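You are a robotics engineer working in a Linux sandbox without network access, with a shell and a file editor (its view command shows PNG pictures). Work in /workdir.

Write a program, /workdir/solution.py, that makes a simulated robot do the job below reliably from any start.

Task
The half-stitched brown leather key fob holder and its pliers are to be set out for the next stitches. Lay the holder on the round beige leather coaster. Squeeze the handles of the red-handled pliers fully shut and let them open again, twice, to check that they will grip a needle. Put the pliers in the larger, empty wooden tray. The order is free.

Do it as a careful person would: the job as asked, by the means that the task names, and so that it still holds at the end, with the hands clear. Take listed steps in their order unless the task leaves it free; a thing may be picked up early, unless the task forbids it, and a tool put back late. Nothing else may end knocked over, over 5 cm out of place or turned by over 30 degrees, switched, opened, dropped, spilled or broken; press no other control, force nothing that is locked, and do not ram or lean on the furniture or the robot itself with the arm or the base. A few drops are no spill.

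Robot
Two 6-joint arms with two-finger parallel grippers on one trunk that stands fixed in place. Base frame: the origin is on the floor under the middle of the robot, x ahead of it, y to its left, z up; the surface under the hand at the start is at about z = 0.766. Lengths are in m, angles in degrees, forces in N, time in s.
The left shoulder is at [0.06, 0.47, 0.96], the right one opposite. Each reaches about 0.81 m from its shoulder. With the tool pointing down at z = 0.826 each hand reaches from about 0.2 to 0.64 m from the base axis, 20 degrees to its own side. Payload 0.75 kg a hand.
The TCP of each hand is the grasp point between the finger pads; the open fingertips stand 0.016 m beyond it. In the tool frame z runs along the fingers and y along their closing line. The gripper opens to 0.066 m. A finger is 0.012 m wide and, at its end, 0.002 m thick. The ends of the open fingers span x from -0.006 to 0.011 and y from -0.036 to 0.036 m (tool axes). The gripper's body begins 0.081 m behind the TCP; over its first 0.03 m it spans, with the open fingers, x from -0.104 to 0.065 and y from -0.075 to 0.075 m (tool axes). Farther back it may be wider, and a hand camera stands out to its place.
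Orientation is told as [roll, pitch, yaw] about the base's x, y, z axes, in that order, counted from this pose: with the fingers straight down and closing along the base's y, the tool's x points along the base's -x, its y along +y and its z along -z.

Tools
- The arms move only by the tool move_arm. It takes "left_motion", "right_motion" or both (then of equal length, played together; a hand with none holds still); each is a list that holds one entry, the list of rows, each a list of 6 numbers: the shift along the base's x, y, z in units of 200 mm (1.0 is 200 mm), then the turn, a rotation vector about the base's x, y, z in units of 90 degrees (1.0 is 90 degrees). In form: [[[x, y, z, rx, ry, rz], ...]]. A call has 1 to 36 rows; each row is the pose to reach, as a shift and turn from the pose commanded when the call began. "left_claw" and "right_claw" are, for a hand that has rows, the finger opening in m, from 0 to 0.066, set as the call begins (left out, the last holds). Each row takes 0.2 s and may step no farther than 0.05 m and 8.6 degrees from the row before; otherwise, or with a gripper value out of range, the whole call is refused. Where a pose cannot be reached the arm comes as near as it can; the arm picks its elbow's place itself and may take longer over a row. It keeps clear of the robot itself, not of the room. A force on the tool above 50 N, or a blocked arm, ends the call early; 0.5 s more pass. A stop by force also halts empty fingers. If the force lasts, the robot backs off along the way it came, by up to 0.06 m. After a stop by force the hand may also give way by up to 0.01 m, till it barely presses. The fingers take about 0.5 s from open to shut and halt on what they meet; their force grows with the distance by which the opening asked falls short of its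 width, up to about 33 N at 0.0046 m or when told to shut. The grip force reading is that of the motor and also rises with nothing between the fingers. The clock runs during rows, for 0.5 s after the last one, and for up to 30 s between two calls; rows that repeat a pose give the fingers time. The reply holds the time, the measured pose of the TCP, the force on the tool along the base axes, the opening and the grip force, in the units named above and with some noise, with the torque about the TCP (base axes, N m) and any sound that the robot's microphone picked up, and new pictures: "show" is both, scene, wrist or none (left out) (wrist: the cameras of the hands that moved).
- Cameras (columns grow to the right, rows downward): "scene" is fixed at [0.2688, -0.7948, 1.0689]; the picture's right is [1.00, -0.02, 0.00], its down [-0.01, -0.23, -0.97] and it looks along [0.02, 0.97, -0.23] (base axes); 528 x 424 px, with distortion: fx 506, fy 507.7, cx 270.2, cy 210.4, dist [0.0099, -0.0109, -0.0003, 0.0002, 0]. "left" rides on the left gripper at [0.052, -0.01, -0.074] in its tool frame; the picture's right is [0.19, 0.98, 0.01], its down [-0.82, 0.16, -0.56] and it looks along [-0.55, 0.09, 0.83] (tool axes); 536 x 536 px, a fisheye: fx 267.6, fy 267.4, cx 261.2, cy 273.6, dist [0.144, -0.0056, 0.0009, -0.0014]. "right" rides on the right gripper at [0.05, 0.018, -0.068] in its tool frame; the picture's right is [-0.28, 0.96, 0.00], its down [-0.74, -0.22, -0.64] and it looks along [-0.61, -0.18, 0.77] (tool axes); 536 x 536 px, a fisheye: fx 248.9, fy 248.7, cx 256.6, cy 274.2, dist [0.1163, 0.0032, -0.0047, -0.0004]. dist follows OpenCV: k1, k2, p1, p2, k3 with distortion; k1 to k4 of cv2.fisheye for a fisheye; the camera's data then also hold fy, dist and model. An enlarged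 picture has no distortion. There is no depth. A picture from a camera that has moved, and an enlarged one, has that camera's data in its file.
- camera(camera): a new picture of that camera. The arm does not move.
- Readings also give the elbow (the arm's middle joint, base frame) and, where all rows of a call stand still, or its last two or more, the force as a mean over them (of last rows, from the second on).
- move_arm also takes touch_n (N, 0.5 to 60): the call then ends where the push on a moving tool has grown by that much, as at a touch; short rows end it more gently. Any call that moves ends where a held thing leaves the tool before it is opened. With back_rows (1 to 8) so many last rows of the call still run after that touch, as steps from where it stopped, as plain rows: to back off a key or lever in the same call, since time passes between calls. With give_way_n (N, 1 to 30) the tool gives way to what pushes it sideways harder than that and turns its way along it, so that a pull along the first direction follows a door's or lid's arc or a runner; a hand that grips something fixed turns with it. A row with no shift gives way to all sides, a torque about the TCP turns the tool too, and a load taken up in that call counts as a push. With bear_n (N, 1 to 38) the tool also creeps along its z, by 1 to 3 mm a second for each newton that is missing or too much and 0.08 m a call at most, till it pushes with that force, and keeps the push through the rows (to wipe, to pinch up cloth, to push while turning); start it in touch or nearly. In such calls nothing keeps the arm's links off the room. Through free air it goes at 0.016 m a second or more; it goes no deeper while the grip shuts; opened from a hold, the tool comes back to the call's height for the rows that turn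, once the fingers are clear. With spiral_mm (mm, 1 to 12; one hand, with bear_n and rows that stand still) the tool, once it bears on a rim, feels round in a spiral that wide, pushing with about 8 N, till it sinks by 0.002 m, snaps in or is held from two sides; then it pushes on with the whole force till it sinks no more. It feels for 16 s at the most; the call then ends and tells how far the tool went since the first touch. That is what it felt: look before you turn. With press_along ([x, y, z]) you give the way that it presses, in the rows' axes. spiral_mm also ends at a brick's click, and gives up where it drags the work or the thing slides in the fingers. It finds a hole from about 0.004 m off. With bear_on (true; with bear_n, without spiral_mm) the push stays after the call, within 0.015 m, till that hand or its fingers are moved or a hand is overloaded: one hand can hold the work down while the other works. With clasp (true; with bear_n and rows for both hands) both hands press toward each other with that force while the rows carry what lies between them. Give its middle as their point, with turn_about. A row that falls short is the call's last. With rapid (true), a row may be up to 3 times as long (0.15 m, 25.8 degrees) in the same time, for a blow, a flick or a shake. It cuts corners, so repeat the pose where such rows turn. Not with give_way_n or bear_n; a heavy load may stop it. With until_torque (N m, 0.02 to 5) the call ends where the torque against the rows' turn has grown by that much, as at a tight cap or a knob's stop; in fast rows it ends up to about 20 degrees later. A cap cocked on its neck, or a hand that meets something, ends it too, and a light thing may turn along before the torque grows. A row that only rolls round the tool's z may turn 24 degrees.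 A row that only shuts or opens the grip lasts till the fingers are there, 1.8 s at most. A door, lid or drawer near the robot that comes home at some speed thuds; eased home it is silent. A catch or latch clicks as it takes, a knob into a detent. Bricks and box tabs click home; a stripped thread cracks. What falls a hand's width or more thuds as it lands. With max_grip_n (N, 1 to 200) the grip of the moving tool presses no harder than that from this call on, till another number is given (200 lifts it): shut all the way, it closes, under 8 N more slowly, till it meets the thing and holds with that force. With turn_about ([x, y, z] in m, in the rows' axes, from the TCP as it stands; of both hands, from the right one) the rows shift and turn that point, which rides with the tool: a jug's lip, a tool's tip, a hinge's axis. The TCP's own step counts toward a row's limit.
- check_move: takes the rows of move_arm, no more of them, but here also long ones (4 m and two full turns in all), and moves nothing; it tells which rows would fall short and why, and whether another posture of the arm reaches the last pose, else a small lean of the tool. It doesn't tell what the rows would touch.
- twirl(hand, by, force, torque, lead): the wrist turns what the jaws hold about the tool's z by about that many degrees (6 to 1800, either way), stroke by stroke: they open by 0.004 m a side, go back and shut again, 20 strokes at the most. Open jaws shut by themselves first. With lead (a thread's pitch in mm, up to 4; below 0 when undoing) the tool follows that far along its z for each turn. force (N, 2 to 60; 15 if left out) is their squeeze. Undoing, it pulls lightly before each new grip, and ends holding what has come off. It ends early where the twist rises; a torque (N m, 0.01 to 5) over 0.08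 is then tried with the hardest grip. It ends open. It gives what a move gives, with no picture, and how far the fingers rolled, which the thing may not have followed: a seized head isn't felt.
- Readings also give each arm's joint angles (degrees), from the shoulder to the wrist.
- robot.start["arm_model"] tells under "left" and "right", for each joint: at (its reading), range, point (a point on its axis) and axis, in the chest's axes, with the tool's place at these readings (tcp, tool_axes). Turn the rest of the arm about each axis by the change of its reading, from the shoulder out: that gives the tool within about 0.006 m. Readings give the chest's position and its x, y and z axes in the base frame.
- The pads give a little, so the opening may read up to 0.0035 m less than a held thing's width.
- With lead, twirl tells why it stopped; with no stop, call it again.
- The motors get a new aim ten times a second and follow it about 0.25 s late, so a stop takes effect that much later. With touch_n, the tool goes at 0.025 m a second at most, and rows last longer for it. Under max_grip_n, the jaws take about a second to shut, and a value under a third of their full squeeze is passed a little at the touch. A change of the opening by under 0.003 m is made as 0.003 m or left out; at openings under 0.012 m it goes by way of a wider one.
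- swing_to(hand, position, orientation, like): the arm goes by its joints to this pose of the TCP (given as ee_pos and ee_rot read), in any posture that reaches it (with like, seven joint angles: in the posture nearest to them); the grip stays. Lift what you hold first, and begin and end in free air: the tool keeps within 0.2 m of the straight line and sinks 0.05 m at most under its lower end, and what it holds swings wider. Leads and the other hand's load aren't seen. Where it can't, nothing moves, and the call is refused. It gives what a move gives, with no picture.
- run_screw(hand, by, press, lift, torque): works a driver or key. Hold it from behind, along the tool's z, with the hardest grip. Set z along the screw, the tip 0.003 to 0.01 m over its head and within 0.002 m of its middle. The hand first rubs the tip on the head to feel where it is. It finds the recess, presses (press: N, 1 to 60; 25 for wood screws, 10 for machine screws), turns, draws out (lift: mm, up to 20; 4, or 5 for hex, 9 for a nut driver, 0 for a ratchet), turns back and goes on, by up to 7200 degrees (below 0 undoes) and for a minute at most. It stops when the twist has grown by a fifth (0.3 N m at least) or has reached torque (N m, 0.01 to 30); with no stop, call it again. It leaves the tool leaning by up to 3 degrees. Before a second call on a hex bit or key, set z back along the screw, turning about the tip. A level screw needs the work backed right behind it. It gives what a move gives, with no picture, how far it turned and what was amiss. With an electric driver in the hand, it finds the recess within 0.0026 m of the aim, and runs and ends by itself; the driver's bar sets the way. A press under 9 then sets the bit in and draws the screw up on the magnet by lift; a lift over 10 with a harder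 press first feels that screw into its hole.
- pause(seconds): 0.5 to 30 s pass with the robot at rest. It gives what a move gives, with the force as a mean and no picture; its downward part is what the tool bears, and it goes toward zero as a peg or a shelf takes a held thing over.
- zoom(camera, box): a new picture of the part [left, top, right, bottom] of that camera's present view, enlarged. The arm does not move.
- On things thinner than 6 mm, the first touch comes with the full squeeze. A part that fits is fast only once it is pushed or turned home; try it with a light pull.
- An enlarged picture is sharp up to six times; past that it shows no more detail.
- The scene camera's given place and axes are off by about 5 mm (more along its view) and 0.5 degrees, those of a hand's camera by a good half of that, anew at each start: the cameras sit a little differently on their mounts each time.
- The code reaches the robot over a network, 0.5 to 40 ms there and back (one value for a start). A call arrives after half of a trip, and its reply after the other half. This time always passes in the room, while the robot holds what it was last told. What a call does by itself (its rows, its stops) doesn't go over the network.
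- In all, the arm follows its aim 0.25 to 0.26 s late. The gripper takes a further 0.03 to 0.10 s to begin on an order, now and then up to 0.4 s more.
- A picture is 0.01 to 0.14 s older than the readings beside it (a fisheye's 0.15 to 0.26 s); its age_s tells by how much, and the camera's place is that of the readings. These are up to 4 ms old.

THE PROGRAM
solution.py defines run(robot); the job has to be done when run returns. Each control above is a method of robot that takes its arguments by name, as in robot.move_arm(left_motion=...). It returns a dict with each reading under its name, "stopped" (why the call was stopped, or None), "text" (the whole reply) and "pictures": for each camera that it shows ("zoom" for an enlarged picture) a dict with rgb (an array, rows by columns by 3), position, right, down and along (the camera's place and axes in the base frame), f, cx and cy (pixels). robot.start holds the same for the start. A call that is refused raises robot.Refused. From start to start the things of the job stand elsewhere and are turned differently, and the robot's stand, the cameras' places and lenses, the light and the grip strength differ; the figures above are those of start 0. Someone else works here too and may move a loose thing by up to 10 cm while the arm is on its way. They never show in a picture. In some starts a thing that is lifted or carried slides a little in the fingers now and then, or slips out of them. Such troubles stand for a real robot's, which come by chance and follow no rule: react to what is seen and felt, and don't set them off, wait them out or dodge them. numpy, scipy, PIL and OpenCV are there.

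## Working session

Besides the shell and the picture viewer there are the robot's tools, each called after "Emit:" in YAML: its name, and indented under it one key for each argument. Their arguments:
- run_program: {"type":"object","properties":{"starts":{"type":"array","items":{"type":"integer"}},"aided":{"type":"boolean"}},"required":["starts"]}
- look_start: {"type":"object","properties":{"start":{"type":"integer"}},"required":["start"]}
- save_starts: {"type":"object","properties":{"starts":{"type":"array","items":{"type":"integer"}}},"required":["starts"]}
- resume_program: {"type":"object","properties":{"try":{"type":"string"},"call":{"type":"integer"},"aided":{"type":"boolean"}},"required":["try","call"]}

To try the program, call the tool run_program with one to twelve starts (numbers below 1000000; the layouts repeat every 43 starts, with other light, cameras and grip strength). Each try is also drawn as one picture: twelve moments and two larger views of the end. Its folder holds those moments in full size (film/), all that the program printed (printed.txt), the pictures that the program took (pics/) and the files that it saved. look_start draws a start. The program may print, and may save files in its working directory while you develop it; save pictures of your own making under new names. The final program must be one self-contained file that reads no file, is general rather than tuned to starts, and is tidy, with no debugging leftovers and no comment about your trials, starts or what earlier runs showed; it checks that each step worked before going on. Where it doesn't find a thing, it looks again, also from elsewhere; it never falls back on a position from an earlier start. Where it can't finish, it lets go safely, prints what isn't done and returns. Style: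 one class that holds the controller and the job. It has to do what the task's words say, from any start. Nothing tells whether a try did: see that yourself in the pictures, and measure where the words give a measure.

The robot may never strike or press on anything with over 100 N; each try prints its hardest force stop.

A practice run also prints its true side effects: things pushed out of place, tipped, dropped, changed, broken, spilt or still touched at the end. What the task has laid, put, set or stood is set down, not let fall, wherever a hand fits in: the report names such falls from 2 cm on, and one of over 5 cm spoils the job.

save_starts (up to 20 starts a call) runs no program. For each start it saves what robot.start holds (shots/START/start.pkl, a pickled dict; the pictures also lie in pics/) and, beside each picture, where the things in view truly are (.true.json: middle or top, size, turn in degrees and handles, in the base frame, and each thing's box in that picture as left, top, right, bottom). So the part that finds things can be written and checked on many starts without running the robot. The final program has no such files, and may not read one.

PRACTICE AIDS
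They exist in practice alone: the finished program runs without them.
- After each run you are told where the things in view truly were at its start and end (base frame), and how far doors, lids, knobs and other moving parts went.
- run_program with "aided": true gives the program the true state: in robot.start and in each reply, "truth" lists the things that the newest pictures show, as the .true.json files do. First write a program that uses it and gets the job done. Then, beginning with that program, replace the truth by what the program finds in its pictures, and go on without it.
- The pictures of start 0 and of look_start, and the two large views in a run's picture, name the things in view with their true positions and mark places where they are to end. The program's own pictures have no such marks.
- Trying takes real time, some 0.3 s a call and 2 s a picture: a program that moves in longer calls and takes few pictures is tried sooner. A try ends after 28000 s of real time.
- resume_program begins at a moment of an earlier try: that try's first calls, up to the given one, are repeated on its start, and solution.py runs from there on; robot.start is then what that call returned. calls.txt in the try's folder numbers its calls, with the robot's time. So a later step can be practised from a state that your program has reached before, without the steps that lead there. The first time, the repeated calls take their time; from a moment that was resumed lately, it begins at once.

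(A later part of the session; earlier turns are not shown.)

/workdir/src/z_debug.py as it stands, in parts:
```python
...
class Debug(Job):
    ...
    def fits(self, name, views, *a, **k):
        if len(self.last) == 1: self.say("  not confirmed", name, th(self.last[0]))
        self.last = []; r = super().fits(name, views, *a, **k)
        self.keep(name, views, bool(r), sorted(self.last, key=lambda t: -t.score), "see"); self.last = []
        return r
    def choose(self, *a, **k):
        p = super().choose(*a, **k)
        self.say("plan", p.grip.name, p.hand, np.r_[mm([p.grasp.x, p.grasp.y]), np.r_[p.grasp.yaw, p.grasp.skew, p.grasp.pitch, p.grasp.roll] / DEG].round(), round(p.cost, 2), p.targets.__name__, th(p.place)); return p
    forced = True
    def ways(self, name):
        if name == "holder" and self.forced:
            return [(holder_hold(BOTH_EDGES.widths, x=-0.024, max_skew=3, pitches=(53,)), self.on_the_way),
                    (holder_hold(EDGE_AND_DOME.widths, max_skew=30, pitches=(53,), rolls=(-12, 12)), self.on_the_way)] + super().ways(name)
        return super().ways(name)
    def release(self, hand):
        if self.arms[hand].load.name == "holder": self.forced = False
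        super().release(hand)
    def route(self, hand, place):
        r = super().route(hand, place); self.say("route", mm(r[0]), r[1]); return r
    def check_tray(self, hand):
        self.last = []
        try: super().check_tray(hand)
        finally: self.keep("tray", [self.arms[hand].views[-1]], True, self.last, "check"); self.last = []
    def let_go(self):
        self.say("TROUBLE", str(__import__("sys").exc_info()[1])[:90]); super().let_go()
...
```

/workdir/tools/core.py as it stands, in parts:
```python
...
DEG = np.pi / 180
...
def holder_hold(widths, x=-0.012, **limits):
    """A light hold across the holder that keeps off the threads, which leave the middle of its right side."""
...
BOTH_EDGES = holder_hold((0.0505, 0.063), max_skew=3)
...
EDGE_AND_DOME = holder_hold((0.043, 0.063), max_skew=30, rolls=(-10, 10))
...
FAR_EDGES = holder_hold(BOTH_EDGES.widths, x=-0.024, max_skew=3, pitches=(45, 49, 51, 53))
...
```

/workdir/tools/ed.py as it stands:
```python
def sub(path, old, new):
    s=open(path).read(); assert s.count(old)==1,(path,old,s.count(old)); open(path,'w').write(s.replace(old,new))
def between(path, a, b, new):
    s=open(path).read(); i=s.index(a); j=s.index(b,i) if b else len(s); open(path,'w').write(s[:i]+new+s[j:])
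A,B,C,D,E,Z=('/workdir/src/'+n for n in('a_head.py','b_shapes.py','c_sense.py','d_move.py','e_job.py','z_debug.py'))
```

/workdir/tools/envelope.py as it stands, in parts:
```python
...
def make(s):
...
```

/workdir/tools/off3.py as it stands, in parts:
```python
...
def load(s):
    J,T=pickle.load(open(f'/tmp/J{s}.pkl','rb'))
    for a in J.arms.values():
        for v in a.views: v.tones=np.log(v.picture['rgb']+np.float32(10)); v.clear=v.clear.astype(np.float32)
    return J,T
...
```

Emit:
run_program:
  starts: [74,75,65,76,79,80]
  aided: true

```text
start 74: the program did not end by itself; ended at 173 s after 82 calls; force stops 0; side effects: none; picture: runs/031_start74/film.png
truly, at the start (base frame, m): leather key fob holder middle [0.657, 0.059, 0.865], turned -144.0 degrees; leather coaster blank middle [0.426, 0.272, 0.854], turned -127.0 degrees; pliers handle middle [0.459, -0.014, 0.858], turned to 11.0 degrees (shut 11.0, open 0.0); needle-nose pliers middle [0.463, -0.041, 0.857], turned -12.0 degrees; finished work tray middle [0.43, -0.38, 0.865], turned -68.0 degrees; thread burner button middle [0.632, -0.185, 0.871], slid to -0.0 (shut 0.0, open 0.002); thread burner middle [0.631, -0.171, 0.861], turned -86.0 degrees; clamp screw middle [0.6, 0.377, 0.943], turned to 0.0 degrees (shut 0.0, open 720.0); waxed thread middle [0.612, -0.01, 0.854]; opened needle packet middle [0.594, 0.295, 0.853], its own corners [[0.552, 0.325, 0.852], [0.567, 0.25, 0.852], [0.636, 0.264, 0.852], [0.621, 0.339, 0.852]], 100% lying open; lid middle [0.471, 0.521, 0.983], turned -120.0 degrees; bone folder middle [0.641, 0.215, 0.856], turned -21.0 degrees; car key fob unlock button middle [0.639, 0.055, 0.869], slid to -0.0 (shut 0.0, open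 0.001); black dye bottle middle [0.471, 0.521, 0.92], turned -120.0 degrees; clamp jaw middle [0.595, 0.46, 0.944], slid to 0.0 (shut 0.0, open 0.009); thread tail middle [0.662, 0.017, 0.853]
truly, at the end (base frame, m): leather key fob holder middle [0.657, 0.059, 0.865], turned -144.0 degrees; leather coaster blank middle [0.426, 0.272, 0.854], turned -127.0 degrees; pliers handle middle [0.443, -0.368, 0.864], turned to 11.0 degrees (shut 11.0, open 0.0); needle-nose pliers middle [0.424, -0.388, 0.863], turned -63.0 degrees; finished work tray middle [0.426, -0.382, 0.865], turned -67.0 degrees; lid middle [0.471, 0.521, 0.983], turned -120.0 degrees; black dye bottle middle [0.471, 0.521, 0.92], turned -120.0 degrees; thread burner button middle [0.632, -0.185, 0.871], slid to -0.0 (shut 0.0, open 0.002); thread spool middle [0.704, -0.325, 0.878], turned -35.0 degrees; thread burner middle [0.631, -0.171, 0.861], turned -86.0 degrees; pen pot middle [0.431, -0.661, 0.909], turned 134.0 degrees; leather wallet back middle [0.672, -0.522, 0.856], turned -83.0 degrees; clamp jaw middle [0.595, 0.46, 0.944], slid to 0.0 (shut 0.0, open 0.009); clamp screw middle [0.6, 0.377, 0.943], turned to 0.0 degrees (shut 0.0, open 720.0); dyeing board middle [0.721, -0.519, 0.853], turned -87.0 degrees; dye dish middle [0.782, -0.382, 0.872], turned -87.0 degrees
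truly, parts that move: pliers handle turns from 11 (shut) to 0 (open) degrees: 11 at the start, -0 to 11 on the way, 11 at the end; thread burner button slides from 0 (shut) to 2 (open) mm: -0 at the start, -0 to -0 on the way, -0 at the end; clamp screw turns from 0 (shut) to 720 (open) degrees: 0 at the start, 0 to 0 on the way, 0 at the end; car key fob unlock button slides from 0 (shut) to 1 (open) mm: -0 at the start, -0 to -0 on the way, -0 at the end; clamp jaw slides from 0 (shut) to 9 (open) mm: 0 at the start, 0 to 0 on the way, 0 at the end; car key fob lock button slides from 0 (shut) to 1 (open) mm: -0 at the start, -0 to -0 on the way, -0 at the end

start 75: the program did not end by itself; ended at 226 s after 115 calls; force stops 0; side effects: none; picture: runs/031_start75/film.png
truly, at the start (base frame, m): leather key fob holder middle [0.619, -0.012, 0.84], turned -143.0 degrees; leather coaster blank middle [0.307, 0.134, 0.83], turned 44.0 degrees; pliers handle middle [0.431, -0.006, 0.833], turned to 11.0 degrees (shut 11.0, open 0.0); needle-nose pliers middle [0.405, -0.001, 0.833], turned -120.0 degrees; finished work tray middle [0.405, -0.324, 0.84], turned -154.0 degrees; spare harness needle middle [0.483, 0.071, 0.828], turned -60.0 degrees; spare harness needle middle [0.499, 0.067, 0.828], turned -64.0 degrees; clamp screw middle [0.561, 0.299, 0.916], turned to 0.0 degrees (shut 0.0, open 720.0); opened needle packet middle [0.555, 0.218, 0.829], its own corners [[0.514, 0.248, 0.828], [0.529, 0.174, 0.828], [0.597, 0.188, 0.828], [0.582, 0.262, 0.828]], 100% lying open; bone folder middle [0.602, 0.14, 0.831], turned -20.0 degrees; lid middle [0.599, -0.423, 0.979], turned -180.0 degrees; clamp jaw middle [0.555, 0.38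, 0.918], slid to 0.0 (shut 0.0, open 0.008); thread burner button middle [0.617, -0.248, 0.846], slid to -0.0 (shut 0.0, open 0.002); thread burner middle [0.619, -0.234, 0.837], turned -102.0 degrees; waxed thread middle [0.568, -0.074, 0.829]; edge gum bottle middle [0.599, -0.423, 0.906], turned -180.0 degrees
truly, at the end (base frame, m): leather key fob holder middle [0.619, -0.012, 0.84], turned -143.0 degrees; leather coaster blank middle [0.307, 0.134, 0.83], turned 44.0 degrees; pliers handle middle [0.418, -0.335, 0.839], turned to 11.0 degrees (shut 11.0, open 0.0); needle-nose pliers middle [0.399, -0.317, 0.838], turned -152.0 degrees; finished work tray middle [0.403, -0.316, 0.84], turned -152.0 degrees; lid middle [0.599, -0.423, 0.979], turned -180.0 degrees; edge gum bottle middle [0.599, -0.423, 0.906], turned -180.0 degrees; thread burner button middle [0.617, -0.248, 0.846], slid to -0.0 (shut 0.0, open 0.002); thread burner middle [0.619, -0.234, 0.837], turned -102.0 degrees; thread spool middle [0.679, -0.388, 0.852], turned -46.0 degrees; waxed thread middle [0.568, -0.074, 0.829]; clamp jaw middle [0.555, 0.38, 0.918], slid to 0.0 (shut 0.0, open 0.008); harness needle middle [0.693, -0.144, 0.828], turned -169.0 degrees; clamp screw middle [0.561, 0.299, 0.916], turned to 0.0 degrees (shut 0.0, open 720.0); pencil middle [0.741, -0.251, 0.832], turned -173.0 degrees; thread tail middle [0.624, -0.054, 0.829]
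truly, parts that move: pliers handle turns from 11 (shut) to 0 (open) degrees: 11 at the start, -0 to 11 on the way, 11 at the end; clamp screw turns from 0 (shut) to 720 (open) degrees: 0 at the start, 0 to 0 on the way, 0 at the end; clamp jaw slides from 0 (shut) to 8 (open) mm: 0 at the start, 0 to 0 on the way, 0 at the end; thread burner button slides from 0 (shut) to 2 (open) mm: -0 at the start, -0 to -0 on the way, -0 at the end; car key fob lock button slides from 0 (shut) to 1 (open) mm: -0 at the start, -0 to -0 on the way, -0 at the end; car key fob unlock button slides from 0 (shut) to 1 (open) mm: -0 at the start, -0 to -0 on the way, -0 at the end; burnisher spindle turns from 0 (shut) to 360 (open) degrees: 0 at the start, 0 to 0 on the way, 0 at the end; burnisher switch turns from -13 (shut) to 13 (open) degrees: -13 at the start, -13 to -13 on the way, -13 at the end
Trouble: slip

start 65: the program did not end by itself; ended at 197 s after 94 calls; force stops 0; side effects: none; picture: runs/031_start65/film.png
truly, at the start (base frame, m): leather key fob holder middle [0.655, 0.121, 0.857], turned -140.0 degrees; leather coaster blank middle [0.333, 0.268, 0.846], turned -70.0 degrees; pliers handle middle [0.38, 0.112, 0.85], turned to 11.0 degrees (shut 11.0, open 0.0); needle-nose pliers middle [0.381, 0.085, 0.849], turned -18.0 degrees; finished work tray middle [0.422, -0.298, 0.858], turned 129.0 degrees; clamp screw middle [0.58, 0.43, 0.934], turned to 0.0 degrees (shut 0.0, open 720.0); opened needle packet middle [0.579, 0.349, 0.845], its own corners [[0.536, 0.377, 0.845], [0.555, 0.303, 0.845], [0.622, 0.321, 0.845], [0.603, 0.394, 0.845]], 100% lying open; waxed thread middle [0.644, 0.0, 0.847]; bone folder middle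 [0.63, 0.273, 0.848], turned -17.0 degrees
truly, at the end (base frame, m): leather key fob holder middle [0.655, 0.121, 0.857], turned -140.0 degrees; leather coaster blank middle [0.333, 0.268, 0.846], turned -70.0 degrees; pliers handle middle [0.438, -0.272, 0.856], turned to 11.0 degrees (shut 11.0, open 0.0); needle-nose pliers middle [0.434, -0.299, 0.856], turned -27.0 degrees; finished work tray middle [0.422, -0.298, 0.858], turned 129.0 degrees; lid middle [0.575, -0.449, 0.96], turned -72.0 degrees; saddle tan dye bottle middle [0.575, -0.449, 0.904], turned -72.0 degrees; lid middle [0.411, -0.542, 0.96], turned -118.0 degrees; dark brown dye bottle middle [0.411, -0.542, 0.904], turned -118.0 degrees; thread burner middle [0.663, -0.15, 0.853], turned -114.0 degrees; clamp screw middle [0.58, 0.43, 0.934], turned to 0.0 degrees (shut 0.0, open 720.0); clamp jaw middle [0.57, 0.512, 0.935], slid to 0.0 (shut 0.0, open 0.008); thread spool middle [0.738, -0.235, 0.868], turned -70.0 degrees; leather wallet back middle [0.703, -0.45, 0.848], turned -79.0 degrees; waxed thread middle [0.644, 0.0, 0.847]; opened needle packet middle [0.579, 0.349, 0.845], its own corners [[0.536, 0.377, 0.845], [0.555, 0.303, 0.845], [0.622, 0.321, 0.845], [0.603, 0.394, 0.845]], 100% lying open
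truly, parts that move: pliers handle turns from 11 (shut) to 0 (open) degrees: 11 at the start, -0 to 11 on the way, 11 at the end; clamp screw turns from 0 (shut) to 720 (open) degrees: 0 at the start, 0 to 0 on the way, 0 at the end; clamp jaw slides from 0 (shut) to 8 (open) mm: 0 at the start, 0 to 0 on the way, 0 at the end; car key fob unlock button slides from 0 (shut) to 1 (open) mm: -0 at the start, -0 to -0 on the way, -0 at the end; car key fob lock button slides from 0 (shut) to 1 (open) mm: -0 at the start, -0 to -0 on the way, -0 at the end; brown key loop ring turns from -140 (shut) to 140 (open) degrees: -0 at the start, -0 to -0 on the way, -0 at the end; red key loop rivet slides from 0 (shut) to 2 (open) mm: 0 at the start, 0 to 0 on the way, 0 at the end; red key loop ring turns from -140 (shut) to 140 (open) degrees: -0 at the start, -0 to -0 on the way, -0 at the end

start 76: the program did not end by itself; ended at 168 s after 81 calls; force stops 0; side effects: none; picture: runs/031_start76/film.png
truly, at the start (base frame, m): leather key fob holder middle [0.583, 0.037, 0.794], turned -144.0 degrees; leather coaster blank middle [0.4, 0.194, 0.784], turned -27.0 degrees; pliers handle middle [0.301, 0.013, 0.787], turned to 11.0 degrees (shut 11.0, open 0.0); needle-nose pliers middle [0.28, 0.028, 0.787], turned -144.0 degrees; finished work tray middle [0.349, -0.297, 0.795], turned 17.0 degrees; clamp screw middle [0.532, 0.327, 0.865], turned to 0.0 degrees (shut 0.0, open 720.0); opened needle packet middle [0.526, 0.252, 0.783], its own corners [[0.488, 0.28, 0.782], [0.501, 0.211, 0.782], [0.564, 0.224, 0.782], [0.551, 0.292, 0.782]], 100% lying open; bone folder middle [0.569, 0.179, 0.785], turned -21.0 degrees; car key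 fob unlock button middle [0.567, 0.033, 0.798], slid to -0.0 (shut 0.0, open 0.001); thread burner middle [0.476, -0.221, 0.79], turned -71.0 degrees; waxed thread middle [0.554, -0.014, 0.791]; thread burner button middle [0.48, -0.234, 0.799], slid to -0.0 (shut 0.0, open 0.002); clamp jaw middle [0.528, 0.403, 0.866], slid to 0.0 (shut 0.0, open 0.008); thread tail middle [0.588, -0.002, 0.783]; glue spatula middle [0.634, 0.267, 0.785], turned -83.0 degrees; lid middle [0.63, -0.263, 0.896], turned 72.0 degrees
truly, at the end (base frame, m): leather key fob holder middle [0.583, 0.037, 0.794], turned -144.0 degrees; leather coaster blank middle [0.4, 0.194, 0.784], turned -27.0 degrees; pliers handle middle [0.359, -0.307, 0.793], turned to 11.0 degrees (shut 11.0, open 0.0); needle-nose pliers middle [0.342, -0.289, 0.793], turned -157.0 degrees; finished work tray middle [0.349, -0.297, 0.795], turned 17.0 degrees; thread burner button middle [0.48, -0.234, 0.799], slid to -0.0 (shut 0.0, open 0.002); thread burner middle [0.476, -0.221, 0.79], turned -71.0 degrees; lid middle [0.63, -0.263, 0.896], turned 72.0 degrees; thread spool middle [0.604, -0.34, 0.803], turned -19.0 degrees; black dye bottle middle [0.63, -0.263, 0.841], turned 72.0 degrees; lid middle [0.43, -0.55, 0.896], turned -137.0 degrees; saddle tan dye bottle middle [0.43, -0.55, 0.841], turned -137.0 degrees; clamp jaw middle [0.528, 0.403, 0.866], slid to 0.0 (shut 0.0, open 0.008); clamp screw middle [0.532, 0.327, 0.865], turned to 0.0 degrees (shut 0.0, open 720.0); pencil middle [0.649, -0.173, 0.786], turned 154.0 degrees; harness needle middle [0.594, -0.079, 0.783], turned 97.0 degrees
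truly, parts that move: pliers handle turns from 11 (shut) to 0 (open) degrees: 11 at the start, -0 to 11 on the way, 11 at the end; clamp screw turns from 0 (shut) to 720 (open) degrees: 0 at the start, 0 to 0 on the way, 0 at the end; car key fob unlock button slides from 0 (shut) to 1 (open) mm: -0 at the start, -0 to -0 on the way, -0 at the end; thread burner button slides from 0 (shut) to 2 (open) mm: -0 at the start, -0 to -0 on the way, -0 at the end; clamp jaw slides from 0 (shut) to 8 (open) mm: 0 at the start, 0 to 0 on the way, 0 at the end; car key fob lock button slides from 0 (shut) to 1 (open) mm: -0 at the start, -0 to -0 on the way, -0 at the end

start 79: the program did not end by itself; ended at 217 s after 110 calls; force stops 0; side effects: none; picture: runs/031_start79/film.png
truly, at the start (base frame, m): leather key fob holder middle [0.637, 0.12, 0.832], turned -142.0 degrees; leather coaster blank middle [0.447, 0.243, 0.821], turned 15.0 degrees; pliers handle middle [0.35, 0.12, 0.824], turned to 11.0 degrees (shut 11.0, open 0.0); needle-nose pliers middle [0.324, 0.112, 0.824], turned -91.0 degrees; finished work tray middle [0.442, -0.187, 0.833], turned 100.0 degrees; waxed thread middle [0.58, 0.058, 0.82]; thread burner middle [0.635, -0.147, 0.828], turned -39.0 degrees; spare harness needle middle [0.525, 0.157, 0.82], turned -94.0 degrees; spare harness needle middle [0.534, 0.17, 0.82], turned -99.0 degrees; broken needle point middle [0.533, 0.238, 0.82], turned -96.0 degrees; spare harness needle middle [0.555, 0.189, 0.82], turned -77.0 degrees; lid middle [0.657, -0.304, 0.943], turned -5.0 degrees; black dye bottle middle [0.657, -0.304, 0.884], turned -5.0 degrees; clamp screw middle [0.575, 0.428, 0.907], turned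 to 0.0 degrees (shut 0.0, open 720.0); opened needle packet middle [0.571, 0.347, 0.82], its own corners [[0.53, 0.376, 0.82], [0.546, 0.304, 0.82], [0.612, 0.318, 0.82], [0.596, 0.391, 0.82]], 100% lying open; bone folder middle [0.619, 0.271, 0.823], turned -19.0 degrees
truly, at the end (base frame, m): leather key fob holder middle [0.637, 0.12, 0.832], turned -142.0 degrees; leather coaster blank middle [0.447, 0.243, 0.821], turned 15.0 degrees; pliers handle middle [0.46, -0.179, 0.831], turned to 11.0 degrees (shut 11.0, open 0.0); needle-nose pliers middle [0.438, -0.194, 0.831], turned -76.0 degrees; finished work tray middle [0.444, -0.188, 0.833], turned 100.0 degrees; thread burner middle [0.635, -0.147, 0.828], turned -39.0 degrees; thread burner button middle [0.646, -0.156, 0.837], slid to -0.0 (shut 0.0, open 0.002); black dye bottle middle [0.657, -0.304, 0.884], turned -5.0 degrees; waxed thread middle [0.58, 0.058, 0.82]; thread spool middle [0.736, -0.224, 0.842], turned -50.0 degrees; pencil middle [0.741, -0.113, 0.823], turned 152.0 degrees; clamp screw middle [0.575, 0.428, 0.907], turned to 0.0 degrees (shut 0.0, open 720.0); clamp jaw middle [0.569, 0.508, 0.909], slid to 0.0 (shut 0.0, open 0.008); spare harness needle middle [0.525, 0.157, 0.82], turned -94.0 degrees; lid middle [0.494, -0.49, 0.943], turned 122.0 degrees; saddle tan dye bottle middle [0.494, -0.49, 0.884], turned 122.0 degrees
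truly, parts that move: pliers handle turns from 11 (shut) to 0 (open) degrees: 11 at the start, -0 to 11 on the way, 11 at the end; clamp screw turns from 0 (shut) to 720 (open) degrees: 0 at the start, 0 to 0 on the way, 0 at the end; clamp jaw slides from 0 (shut) to 8 (open) mm: 0 at the start, 0 to 0 on the way, 0 at the end; thread burner button slides from 0 (shut) to 2 (open) mm: -0 at the start, -0 to -0 on the way, -0 at the end; car key fob unlock button slides from 0 (shut) to 1 (open) mm: -0 at the start, -0 to -0 on the way, -0 at the end; car key fob lock button slides from 0 (shut) to 1 (open) mm: -0 at the start, -0 to -0 on the way, -0 at the end
Trouble: slip

start 80: the program did not end by itself; ended at 247 s after 129 calls; force stops 0; side effects: none; picture: runs/031_start80/film.png
truly, at the start (base frame, m): leather key fob holder middle [0.579, 0.029, 0.743], turned -140.0 degrees; leather coaster blank middle [0.319, 0.146, 0.734], turned 55.0 degrees; pliers handle middle [0.319, 0.013, 0.737], turned to 11.0 degrees (shut 11.0, open 0.0); needle-nose pliers middle [0.343, 0.014, 0.737], turned 74.0 degrees; finished work tray middle [0.341, -0.227, 0.743], turned 91.0 degrees; spare harness needle middle [0.449, 0.143, 0.733], turned -52.0 degrees; spare harness needle middle [0.441, 0.102, 0.733], turned -84.0 degrees; clamp screw middle [0.513, 0.301, 0.811], turned to 0.0 degrees (shut 0.0, open 720.0); opened needle packet middle [0.513, 0.23, 0.733], its own corners [[0.475, 0.254, 0.733], [0.492, 0.19, 0.732], [0.55, 0.205, 0.733], [0.534, 0.27, 0.732]], 100% lying open; bone folder middle [0.558, 0.163, 0.735], turned -17.0 degrees; clamp jaw middle [0.505, 0.373, 0.812], slid to 0.0 (shut 0.0, open 0.007); car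 key fob unlock button middle [0.564, 0.025, 0.747], slid to -0.0 (shut 0.0, open 0.001); car key fob middle [0.581, 0.031, 0.741], turned -140.0 degrees; glue spatula middle [0.629, 0.199, 0.735], turned -36.0 degrees; leather offcut middle [0.591, 0.304, 0.734], turned -80.0 degrees; lid middle [0.512, -0.426, 0.855], turned -37.0 degrees
truly, at the end (base frame, m): leather key fob holder middle [0.579, 0.029, 0.743], turned -140.0 degrees; leather coaster blank middle [0.319, 0.146, 0.734], turned 55.0 degrees; pliers handle middle [0.33, -0.232, 0.742], turned to 11.0 degrees (shut 11.0, open 0.0); needle-nose pliers middle [0.351, -0.222, 0.742], turned 96.0 degrees; finished work tray middle [0.343, -0.225, 0.743], turned 91.0 degrees; thread burner button middle [0.555, -0.233, 0.749], slid to -0.0 (shut 0.0, open 0.002); lid middle [0.512, -0.426, 0.855], turned -37.0 degrees; thread burner middle [0.558, -0.221, 0.74], turned -103.0 degrees; edge gum bottle middle [0.512, -0.426, 0.796], turned -37.0 degrees; clamp jaw middle [0.505, 0.373, 0.812], slid to 0.0 (shut 0.0, open 0.007); leather offcut middle [0.461, 0.443, 0.734], turned 61.0 degrees; clamp screw middle [0.513, 0.301, 0.811], turned to 0.0 degrees (shut 0.0, open 720.0); waxed thread middle [0.539, -0.065, 0.733]; harness needle middle [0.573, -0.062, 0.734], turned 60.0 degrees; thread spool middle [0.639, -0.321, 0.754], turned -62.0 degrees; pencil middle [0.647, -0.209, 0.736], turned -135.0 degrees
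truly, parts that move: pliers handle turns from 11 (shut) to 0 (open) degrees: 11 at the start, -0 to 11 on the way, 11 at the end; clamp screw turns from 0 (shut) to 720 (open) degrees: 0 at the start, 0 to 0 on the way, 0 at the end; clamp jaw slides from 0 (shut) to 7 (open) mm: 0 at the start, 0 to 0 on the way, 0 at the end; car key fob unlock button slides from 0 (shut) to 1 (open) mm: -0 at the start, -0 to -0 on the way, -0 at the end; thread burner button slides from 0 (shut) to 2 (open) mm: -0 at the start, -0 to -0 on the way, -0 at the end; car key fob lock button slides from 0 (shut) to 1 (open) mm: -0 at the start, -0 to -0 on the way, -0 at the end; red key loop rivet slides from 0 (shut) to 2 (open) mm: 0 at the start, 0 to 0 on the way, 0 at the end; red key loop ring turns from -140 (shut) to 140 (open) degrees: -0 at the start, -0 to -0 on the way, -0 at the end
Trouble: slip
Trouble: slip
```

```bash
cd /workdir && tail -5 runs/031_start74/printed.txt; tail -2 runs/031_start74/log.txt | cut -c1-150; cat > /tmp/rec.py <<'EOF'
import sys; sys.path.insert(0,'/workdir/tools')
from envelope import *
J=make(32); depth=[0]
J.ways=lambda n:[(FAR_EDGES,J.on_the_way)]
orig=J.on_the_way
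def w(h,n):
    depth[0]+=1
    if depth[0]>3: raise SystemExit("recursion confirmed")
    return orig(h,n)
J.on_the_way=w
J.choose(J.ways('holder'))
EOF
OMP_NUM_THREADS=1 python3 /tmp/rec.py
cp /tmp/z_debug_plain.py src/z_debug.py && python3 - <<'EOF'
import sys; sys.path.insert(0,'tools')
from ed import *
sub(Z,'''    def choose(self, *a, **k):
        p = super().choose(*a, **k)''','''    forced = True
    def release(self, hand):
        if self.arms[hand].load.name == "holder": self.forced = False
        super().release(hand)
    def choose(self, ways, *a, **k):
        if ways[0][0].name == "holder" and self.forced:
            ways = [(holder_hold(BOTH_EDGES.widths, x=-0.024, max_skew=3, pitches=(53,)), self.on_the_way),
                    (holder_hold(EDGE_AND_DOME.widths, max_skew=30, pitches=(53,), rolls=(-12, 12)), self.on_the_way)] + ways
        p = super().choose(ways, *a, **k)''')
EOF
./build.sh; cat > /tmp/rec.py <<'EOF'
import sys,time; sys.path.insert(0,'/workdir/tools')
from envelope import *
for s in (31,32,22,33,36,37):
    J=make(s); t=time.time()
    p=J.choose([(holder_hold(BOTH_EDGES.widths, x=-0.024, max_skew=3, pitches=(53,)), J.on_the_way),(holder_hold(EDGE_AND_DOME.widths, max_skew=30, pitches=(53,), rolls=(-12, 12)), J.on_the_way)]+J.ways('holder'))
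    print(s,p.hand,np.r_[p.grasp.x*1000,p.grasp.y*1000,np.r_[p.grasp.yaw,p.grasp.skew,p.grasp.pitch,p.grasp.roll]/DEG],round(p.cost,1),round(time.time()-t,1))
EOF
OMP_NUM_THREADS=1 python3 /tmp/rec.py
```

```text
[81 t172]   move right [ 416.2 -336.9   50. ] err [ 0.3  1.2 -3.2] [ 0.2 -0.1  0.1] F [0.5, 0.5, -9.5] open 65.9 str 411.0
[82 t173]   move right [ 416.5 -335.6  110. ] err [-0.1 -0.9 -1.1] [-0.  -0.5 -0.1] F [1.4, 1.9, -8.3] open 65.9 str 436.1
1351 solution.py
31 left [ -2.7   4.2   0.  -24.   53.  -12. ] 36.0 1.1
32 right [ -8.    4.2   0.    0.   53.  -12. ] 19.0 1.1
22 left [ -6.1   4.2   0.   -9.   53.  -12. ] 22.3 1.0
33 right [-19.4   1.    0.   -3.   53.   -3. ] 4.6 0.8
36 left [ -7.4   4.2   0.   -3.   53.  -12. ] 20.2 1.1
37 right [ -7.4   4.2   0.   -3.   53.  -12. ] 19.5 2.2recursion confirmed
```

Emit:
run_program:
  starts: [74,65,76,70,57]
  aided: true

```text
start 74: the program ran to its end; ended at 296 s after 153 calls; force stops 0; side effects: none; picture: runs/032_start74/film.png
truly, at the start (base frame, m): leather key fob holder middle [0.657, 0.059, 0.865], turned -144.0 degrees; leather coaster blank middle [0.426, 0.272, 0.854], turned -127.0 degrees; pliers handle middle [0.459, -0.014, 0.858], turned to 11.0 degrees (shut 11.0, open 0.0); needle-nose pliers middle [0.463, -0.041, 0.857], turned -12.0 degrees; finished work tray middle [0.43, -0.38, 0.865], turned -68.0 degrees; thread burner button middle [0.632, -0.185, 0.871], slid to -0.0 (shut 0.0, open 0.002); thread burner middle [0.631, -0.171, 0.861], turned -86.0 degrees; clamp screw middle [0.6, 0.377, 0.943], turned to 0.0 degrees (shut 0.0, open 720.0); waxed thread middle [0.612, -0.01, 0.854]; opened needle packet middle [0.594, 0.295, 0.853], its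 own corners [[0.552, 0.325, 0.852], [0.567, 0.25, 0.852], [0.636, 0.264, 0.852], [0.621, 0.339, 0.852]], 100% lying open; lid middle [0.471, 0.521, 0.983], turned -120.0 degrees; bone folder middle [0.641, 0.215, 0.856], turned -21.0 degrees; car key fob unlock button middle [0.639, 0.055, 0.869], slid to -0.0 (shut 0.0, open 0.001); black dye bottle middle [0.471, 0.521, 0.92], turned -120.0 degrees; clamp jaw middle [0.595, 0.46, 0.944], slid to 0.0 (shut 0.0, open 0.009); thread tail middle [0.662, 0.017, 0.853]
truly, at the end (base frame, m): leather key fob holder middle [0.425, 0.271, 0.869], turned 168.0 degrees; leather coaster blank middle [0.426, 0.272, 0.854], turned -127.0 degrees; pliers handle middle [0.438, -0.371, 0.864], turned to 11.0 degrees (shut 11.0, open 0.0); needle-nose pliers middle [0.419, -0.391, 0.863], turned -62.0 degrees; finished work tray middle [0.426, -0.383, 0.865], turned -67.0 degrees; lid middle [0.471, 0.521, 0.983], turned -120.0 degrees; car key fob unlock button middle [0.409, 0.281, 0.873], slid to -0.0 (shut 0.0, open 0.001); black dye bottle middle [0.471, 0.521, 0.92], turned -120.0 degrees; car key fob lock button middle [0.406, 0.267, 0.873], slid to -0.0 (shut 0.0, open 0.001); car key fob middle [0.427, 0.27, 0.866], turned 168.0 degrees; pen pot middle [0.431, -0.661, 0.909], turned 134.0 degrees; thread tail middle [0.42, 0.215, 0.856]; clamp jaw middle [0.595, 0.46, 0.944], slid to 0.0 (shut 0.0, open 0.009); clamp screw middle [0.6, 0.377, 0.943], turned to 0.0 degrees (shut 0.0, open 720.0); spare harness needle middle [0.515, 0.199, 0.853], turned -120.0 degrees; opened needle packet middle [0.594, 0.295, 0.853], its own corners [[0.552, 0.325, 0.852], [0.567, 0.25, 0.852], [0.636, 0.264, 0.852], [0.621, 0.339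, 0.852]], 100% lying open
truly, parts that move: pliers handle turns from 11 (shut) to 0 (open) degrees: 11 at the start, -0 to 11 on the way, 11 at the end; thread burner button slides from 0 (shut) to 2 (open) mm: -0 at the start, -0 to -0 on the way, -0 at the end; clamp screw turns from 0 (shut) to 720 (open) degrees: 0 at the start, 0 to 0 on the way, 0 at the end; car key fob unlock button slides from 0 (shut) to 1 (open) mm: -0 at the start, -0 to -0 on the way, -0 at the end; clamp jaw slides from 0 (shut) to 9 (open) mm: 0 at the start, 0 to 0 on the way, 0 at the end; car key fob lock button slides from 0 (shut) to 1 (open) mm: -0 at the start, -0 to -0 on the way, -0 at the end
calls 153 cpu 74

start 65: the program ran to its end; ended at 327 s after 164 calls; force stops 0; side effects: none; picture: runs/032_start65/film.png
truly, at the start (base frame, m): leather key fob holder middle [0.655, 0.121, 0.857], turned -140.0 degrees; leather coaster blank middle [0.333, 0.268, 0.846], turned -70.0 degrees; pliers handle middle [0.38, 0.112, 0.85], turned to 11.0 degrees (shut 11.0, open 0.0); needle-nose pliers middle [0.381, 0.085, 0.849], turned -18.0 degrees; finished work tray middle [0.422, -0.298, 0.858], turned 129.0 degrees; clamp screw middle [0.58, 0.43, 0.934], turned to 0.0 degrees (shut 0.0, open 720.0); opened needle packet middle [0.579, 0.349, 0.845], its own corners [[0.536, 0.377, 0.845], [0.555, 0.303, 0.845], [0.622, 0.321, 0.845], [0.603, 0.394, 0.845]], 100% lying open; waxed thread middle [0.644, 0.0, 0.847]; bone folder middle [0.63, 0.273, 0.848], turned -17.0 degrees
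truly, at the end (base frame, m): leather key fob holder middle [0.333, 0.27, 0.861], turned 124.0 degrees; leather coaster blank middle [0.336, 0.267, 0.846], turned -70.0 degrees; pliers handle middle [0.439, -0.27, 0.856], turned to 11.0 degrees (shut 11.0, open 0.0); needle-nose pliers middle [0.435, -0.297, 0.856], turned -28.0 degrees; finished work tray middle [0.422, -0.296, 0.858], turned 129.0 degrees; lid middle [0.411, -0.542, 0.96], turned -118.0 degrees; car key fob unlock button middle [0.329, 0.287, 0.865], slid to -0.0 (shut 0.0, open 0.001); car key fob lock button middle [0.318, 0.279, 0.865], slid to -0.0 (shut 0.0, open 0.001); dark brown dye bottle middle [0.411, -0.542, 0.904], turned -118.0 degrees; car key fob middle [0.335, 0.267, 0.858], turned 125.0 degrees; lid middle [0.575, -0.449, 0.96], turned -72.0 degrees; clamp screw middle [0.58, 0.43, 0.934], turned to 0.0 degrees (shut 0.0, open 720.0); clamp jaw middle [0.57, 0.512, 0.935], slid to 0.0 (shut 0.0, open 0.008); saddle tan dye bottle middle [0.575, -0.449, 0.904], turned -72.0 degrees; opened needle packet middle [0.579, 0.349, 0.845], its own corners [[0.536, 0.377, 0.845], [0.555, 0.303, 0.845], [0.622, 0.321, 0.845], [0.603, 0.394, 0.845]], 100% lying open; waxed thread middle [0.486, 0.156, 0.847]
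truly, parts that move: pliers handle turns from 11 (shut) to 0 (open) degrees: 11 at the start, -0 to 11 on the way, 11 at the end; clamp screw turns from 0 (shut) to 720 (open) degrees: 0 at the start, 0 to 0 on the way, 0 at the end; clamp jaw slides from 0 (shut) to 8 (open) mm: 0 at the start, 0 to 0 on the way, 0 at the end; car key fob lock button slides from 0 (shut) to 1 (open) mm: -0 at the start, -0 to -0 on the way, -0 at the end; brown key loop ring turns from -140 (shut) to 140 (open) degrees: -0 at the start, -0 to -0 on the way, -0 at the end; red key loop rivet slides from 0 (shut) to 2 (open) mm: 0 at the start, 0 to 0 on the way, 0 at the end; red key loop ring turns from -140 (shut) to 140 (open) degrees: -0 at the start, -0 to -0 on the way, -0 at the end; car key fob unlock button slides from 0 (shut) to 1 (open) mm: -0 at the start, -0 to -0 on the way, -0 at the end
calls 164 cpu 85

start 76: the program ran to its end; ended at 306 s after 160 calls; force stops 0; side effects: none; picture: runs/032_start76/film.png
truly, at the start (base frame, m): leather key fob holder middle [0.583, 0.037, 0.794], turned -144.0 degrees; leather coaster blank middle [0.4, 0.194, 0.784], turned -27.0 degrees; pliers handle middle [0.301, 0.013, 0.787], turned to 11.0 degrees (shut 11.0, open 0.0); needle-nose pliers middle [0.28, 0.028, 0.787], turned -144.0 degrees; finished work tray middle [0.349, -0.297, 0.795], turned 17.0 degrees; clamp screw middle [0.532, 0.327, 0.865], turned to 0.0 degrees (shut 0.0, open 720.0); opened needle packet middle [0.526, 0.252, 0.783], its own corners [[0.488, 0.28, 0.782], [0.501, 0.211, 0.782], [0.564, 0.224, 0.782], [0.551, 0.292, 0.782]], 100% lying open; bone folder middle [0.569, 0.179, 0.785], turned -21.0 degrees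; car key fob unlock button middle [0.567, 0.033, 0.798], slid to -0.0 (shut 0.0, open 0.001); thread burner middle [0.476, -0.221, 0.79], turned -71.0 degrees; waxed thread middle [0.554, -0.014, 0.791]; thread burner button middle [0.48, -0.234, 0.799], slid to -0.0 (shut 0.0, open 0.002); clamp jaw middle [0.528, 0.403, 0.866], slid to 0.0 (shut 0.0, open 0.008); thread tail middle [0.588, -0.002, 0.783]; glue spatula middle [0.634, 0.267, 0.785], turned -83.0 degrees; lid middle [0.63, -0.263, 0.896], turned 72.0 degrees
truly, at the end (base frame, m): leather key fob holder middle [0.399, 0.195, 0.797], turned -174.0 degrees; leather coaster blank middle [0.401, 0.194, 0.784], turned -27.0 degrees; pliers handle middle [0.361, -0.307, 0.793], turned to 11.0 degrees (shut 11.0, open 0.0); needle-nose pliers middle [0.344, -0.288, 0.793], turned -157.0 degrees; finished work tray middle [0.351, -0.296, 0.795], turned 17.0 degrees; lid middle [0.43, -0.55, 0.896], turned -137.0 degrees; saddle tan dye bottle middle [0.43, -0.55, 0.841], turned -137.0 degrees; clamp jaw middle [0.528, 0.403, 0.866], slid to 0.0 (shut 0.0, open 0.008); clamp screw middle [0.532, 0.327, 0.865], turned to 0.0 degrees (shut 0.0, open 720.0); car key fob unlock button middle [0.383, 0.2, 0.801], slid to -0.0 (shut 0.0, open 0.001); car key fob lock button middle [0.384, 0.187, 0.801], slid to -0.0 (shut 0.0, open 0.001); car key fob middle [0.401, 0.195, 0.794], turned -174.0 degrees; thread burner button middle [0.48, -0.234, 0.799], slid to -0.0 (shut 0.0, open 0.002); thread burner middle [0.476, -0.221, 0.79], turned -71.0 degrees; leather offcut middle [0.565, 0.474, 0.784], turned 2.0 degrees; thread tail middle [0.41, 0.145, 0.785]
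truly, parts that move: pliers handle turns from 11 (shut) to 0 (open) degrees: 11 at the start, -0 to 11 on the way, 11 at the end; clamp screw turns from 0 (shut) to 720 (open) degrees: 0 at the start, 0 to 0 on the way, 0 at the end; car key fob unlock button slides from 0 (shut) to 1 (open) mm: -0 at the start, -0 to -0 on the way, -0 at the end; thread burner button slides from 0 (shut) to 2 (open) mm: -0 at the start, -0 to -0 on the way, -0 at the end; clamp jaw slides from 0 (shut) to 8 (open) mm: 0 at the start, 0 to 0 on the way, 0 at the end; car key fob lock button slides from 0 (shut) to 1 (open) mm: -0 at the start, -0 to -0 on the way, -0 at the end
calls 160 cpu 72

start 70: the program ran to its end; ended at 364 s after 181 calls; force stops 0; side effects: none; picture: runs/032_start70/film.png
truly, at the start (base frame, m): leather key fob holder middle [0.574, 0.048, 0.765], turned -142.0 degrees; leather coaster blank middle [0.306, 0.161, 0.755], turned -79.0 degrees; pliers handle middle [0.344, 0.006, 0.758], turned to 11.0 degrees (shut 11.0, open 0.0); needle-nose pliers middle [0.348, 0.03, 0.758], turned 151.0 degrees; finished work tray middle [0.347, -0.183, 0.765], turned 133.0 degrees; spare harness needle middle [0.45, 0.129, 0.754], turned -142.0 degrees; clamp screw middle [0.516, 0.33, 0.834], turned to 0.0 degrees (shut 0.0, open 720.0); opened needle packet middle [0.512, 0.256, 0.754], its own corners [[0.474, 0.283, 0.754], [0.489, 0.216, 0.754], [0.55, 0.23, 0.754], [0.535, 0.297, 0.754]], 100% lying open; bone folder middle [0.556, 0.186, 0.756], turned -19.0 degrees; waxed thread middle [0.518, 0.025, 0.758]; clamp jaw middle [0.509, 0.404, 0.836], slid to 0.0 (shut 0.0, open 0.008); glue spatula middle [0.609, 0.236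, 0.756], turned -36.0 degrees; thread burner middle [0.487, -0.159, 0.762], turned -38.0 degrees; thread burner button middle [0.497, -0.167, 0.77], slid to -0.0 (shut 0.0, open 0.002); thread tail middle [0.579, 0.01, 0.754]; leather offcut middle [0.644, 0.273, 0.755], turned -8.0 degrees
truly, at the end (base frame, m): leather key fob holder middle [0.304, 0.162, 0.768], turned -66.0 degrees; leather coaster blank middle [0.306, 0.16, 0.755], turned -79.0 degrees; pliers handle middle [0.355, -0.174, 0.763], turned to 11.0 degrees (shut 11.0, open 0.0); needle-nose pliers middle [0.346, -0.196, 0.763], turned -42.0 degrees; finished work tray middle [0.354, -0.18, 0.765], turned 132.0 degrees; thread burner button middle [0.497, -0.167, 0.77], slid to -0.0 (shut 0.0, open 0.002); thread burner middle [0.487, -0.159, 0.762], turned -38.0 degrees; clamp jaw middle [0.509, 0.404, 0.836], slid to 0.0 (shut 0.0, open 0.008); clamp screw middle [0.516, 0.33, 0.834], turned to 0.0 degrees (shut 0.0, open 720.0); leather offcut middle [0.487, 0.476, 0.755], turned 29.0 degrees; car key fob middle [0.302, 0.163, 0.766], turned -65.0 degrees; thread spool middle [0.657, -0.227, 0.775], turned -38.0 degrees; car key fob lock button middle [0.316, 0.15, 0.772], slid to -0.0 (shut 0.0, open 0.001); car key fob unlock button middle [0.304, 0.145, 0.772], slid to -0.0 (shut 0.0, open 0.001); thread tail middle [0.34, 0.156, 0.758]; waxed thread middle [0.384, 0.098, 0.757]
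truly, parts that move: pliers handle turns from 11 (shut) to 0 (open) degrees: 11 at the start, -0 to 11 on the way, 11 at the end; clamp screw turns from 0 (shut) to 720 (open) degrees: 0 at the start, 0 to 0 on the way, 0 at the end; clamp jaw slides from 0 (shut) to 8 (open) mm: 0 at the start, 0 to 0 on the way, 0 at the end; thread burner button slides from 0 (shut) to 2 (open) mm: -0 at the start, -0 to -0 on the way, -0 at the end; car key fob lock button slides from 0 (shut) to 1 (open) mm: -0 at the start, -0 to -0 on the way, -0 at the end; car key fob unlock button slides from 0 (shut) to 1 (open) mm: -0 at the start, -0 to -0 on the way, -0 at the end; red key loop ring turns from -140 (shut) to 140 (open) degrees: -0 at the start, -0 to -0 on the way, -0 at the end
Trouble: the fingers were halted 7 mm too high at the holder
calls 181 cpu 82

start 57: the program ran to its end; ended at 298 s after 151 calls; force stops 0; side effects: none; picture: runs/032_start57/film.png
truly, at the start (base frame, m): leather key fob holder middle [0.592, 0.073, 0.768], turned -140.0 degrees; leather coaster blank middle [0.421, 0.145, 0.758], turned 124.0 degrees; pliers handle middle [0.313, 0.062, 0.761], turned to 11.0 degrees (shut 11.0, open 0.0); needle-nose pliers middle [0.3, 0.042, 0.761], turned -53.0 degrees; finished work tray middle [0.399, -0.237, 0.769], turned 2.0 degrees; spare harness needle middle [0.496, 0.086, 0.757], turned -107.0 degrees; thread burner middle [0.557, -0.196, 0.765], turned -60.0 degrees; thread burner button middle [0.563, -0.207, 0.773], slid to -0.0 (shut 0.0, open 0.002); clamp screw middle [0.524, 0.353, 0.837], turned to 0.0 degrees (shut 0.0, open 720.0); car key fob unlock button middle [0.577, 0.069, 0.772], slid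 to -0.0 (shut 0.0, open 0.001); lid middle [0.589, -0.33, 0.897], turned -133.0 degrees; opened needle packet middle [0.523, 0.279, 0.757], its own corners [[0.484, 0.304, 0.757], [0.502, 0.238, 0.757], [0.562, 0.254, 0.757], [0.545, 0.32, 0.757]], 100% lying open; bone folder middle [0.57, 0.211, 0.759], turned -17.0 degrees; thread tail middle [0.599, 0.036, 0.757]; car key fob middle [0.594, 0.075, 0.765], turned -140.0 degrees; waxed thread middle [0.622, 0.008, 0.761]
truly, at the end (base frame, m): leather key fob holder middle [0.419, 0.142, 0.771], turned 160.0 degrees; leather coaster blank middle [0.423, 0.143, 0.758], turned 123.0 degrees; pliers handle middle [0.408, -0.251, 0.767], turned to 11.0 degrees (shut 11.0, open 0.0); needle-nose pliers middle [0.396, -0.23, 0.767], turned -170.0 degrees; finished work tray middle [0.4, -0.237, 0.769], turned 2.0 degrees; clamp jaw middle [0.515, 0.427, 0.839], slid to 0.0 (shut 0.0, open 0.008); lid middle [0.53, -0.442, 0.876], turned 161.0 degrees; clamp screw middle [0.524, 0.353, 0.837], turned to 0.0 degrees (shut 0.0, open 720.0); black dye bottle middle [0.53, -0.442, 0.819], turned 161.0 degrees; lid middle [0.589, -0.33, 0.897], turned -133.0 degrees; car key fob unlock button middle [0.408, 0.153, 0.775], slid to -0.0 (shut 0.0, open 0.001); opened needle packet middle [0.523, 0.279, 0.757], its own corners [[0.484, 0.304, 0.757], [0.502, 0.238, 0.757], [0.562, 0.254, 0.757], [0.545, 0.32, 0.757]], 100% lying open; car key fob lock button middle [0.404, 0.141, 0.775], slid to -0.0 (shut 0.0, open 0.001); edge gum bottle middle [0.589, -0.33, 0.829], turned -133.0 degrees; car key fob middle [0.422, 0.142, 0.769], turned 160.0 degrees; spare harness needle middle [0.495, 0.171, 0.757], turned -82.0 degrees
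truly, parts that move: pliers handle turns from 11 (shut) to 0 (open) degrees: 11 at the start, -0 to 11 on the way, 11 at the end; thread burner button slides from 0 (shut) to 2 (open) mm: -0 at the start, -0 to -0 on the way, -0 at the end; clamp screw turns from 0 (shut) to 720 (open) degrees: 0 at the start, 0 to 0 on the way, 0 at the end; car key fob unlock button slides from 0 (shut) to 1 (open) mm: -0 at the start, -0 to -0 on the way, -0 at the end; clamp jaw slides from 0 (shut) to 8 (open) mm: 0 at the start, 0 to 0 on the way, 0 at the end; car key fob lock button slides from 0 (shut) to 1 (open) mm: -0 at the start, -0 to -0 on the way, -0 at the end
calls 151 cpu 74
```

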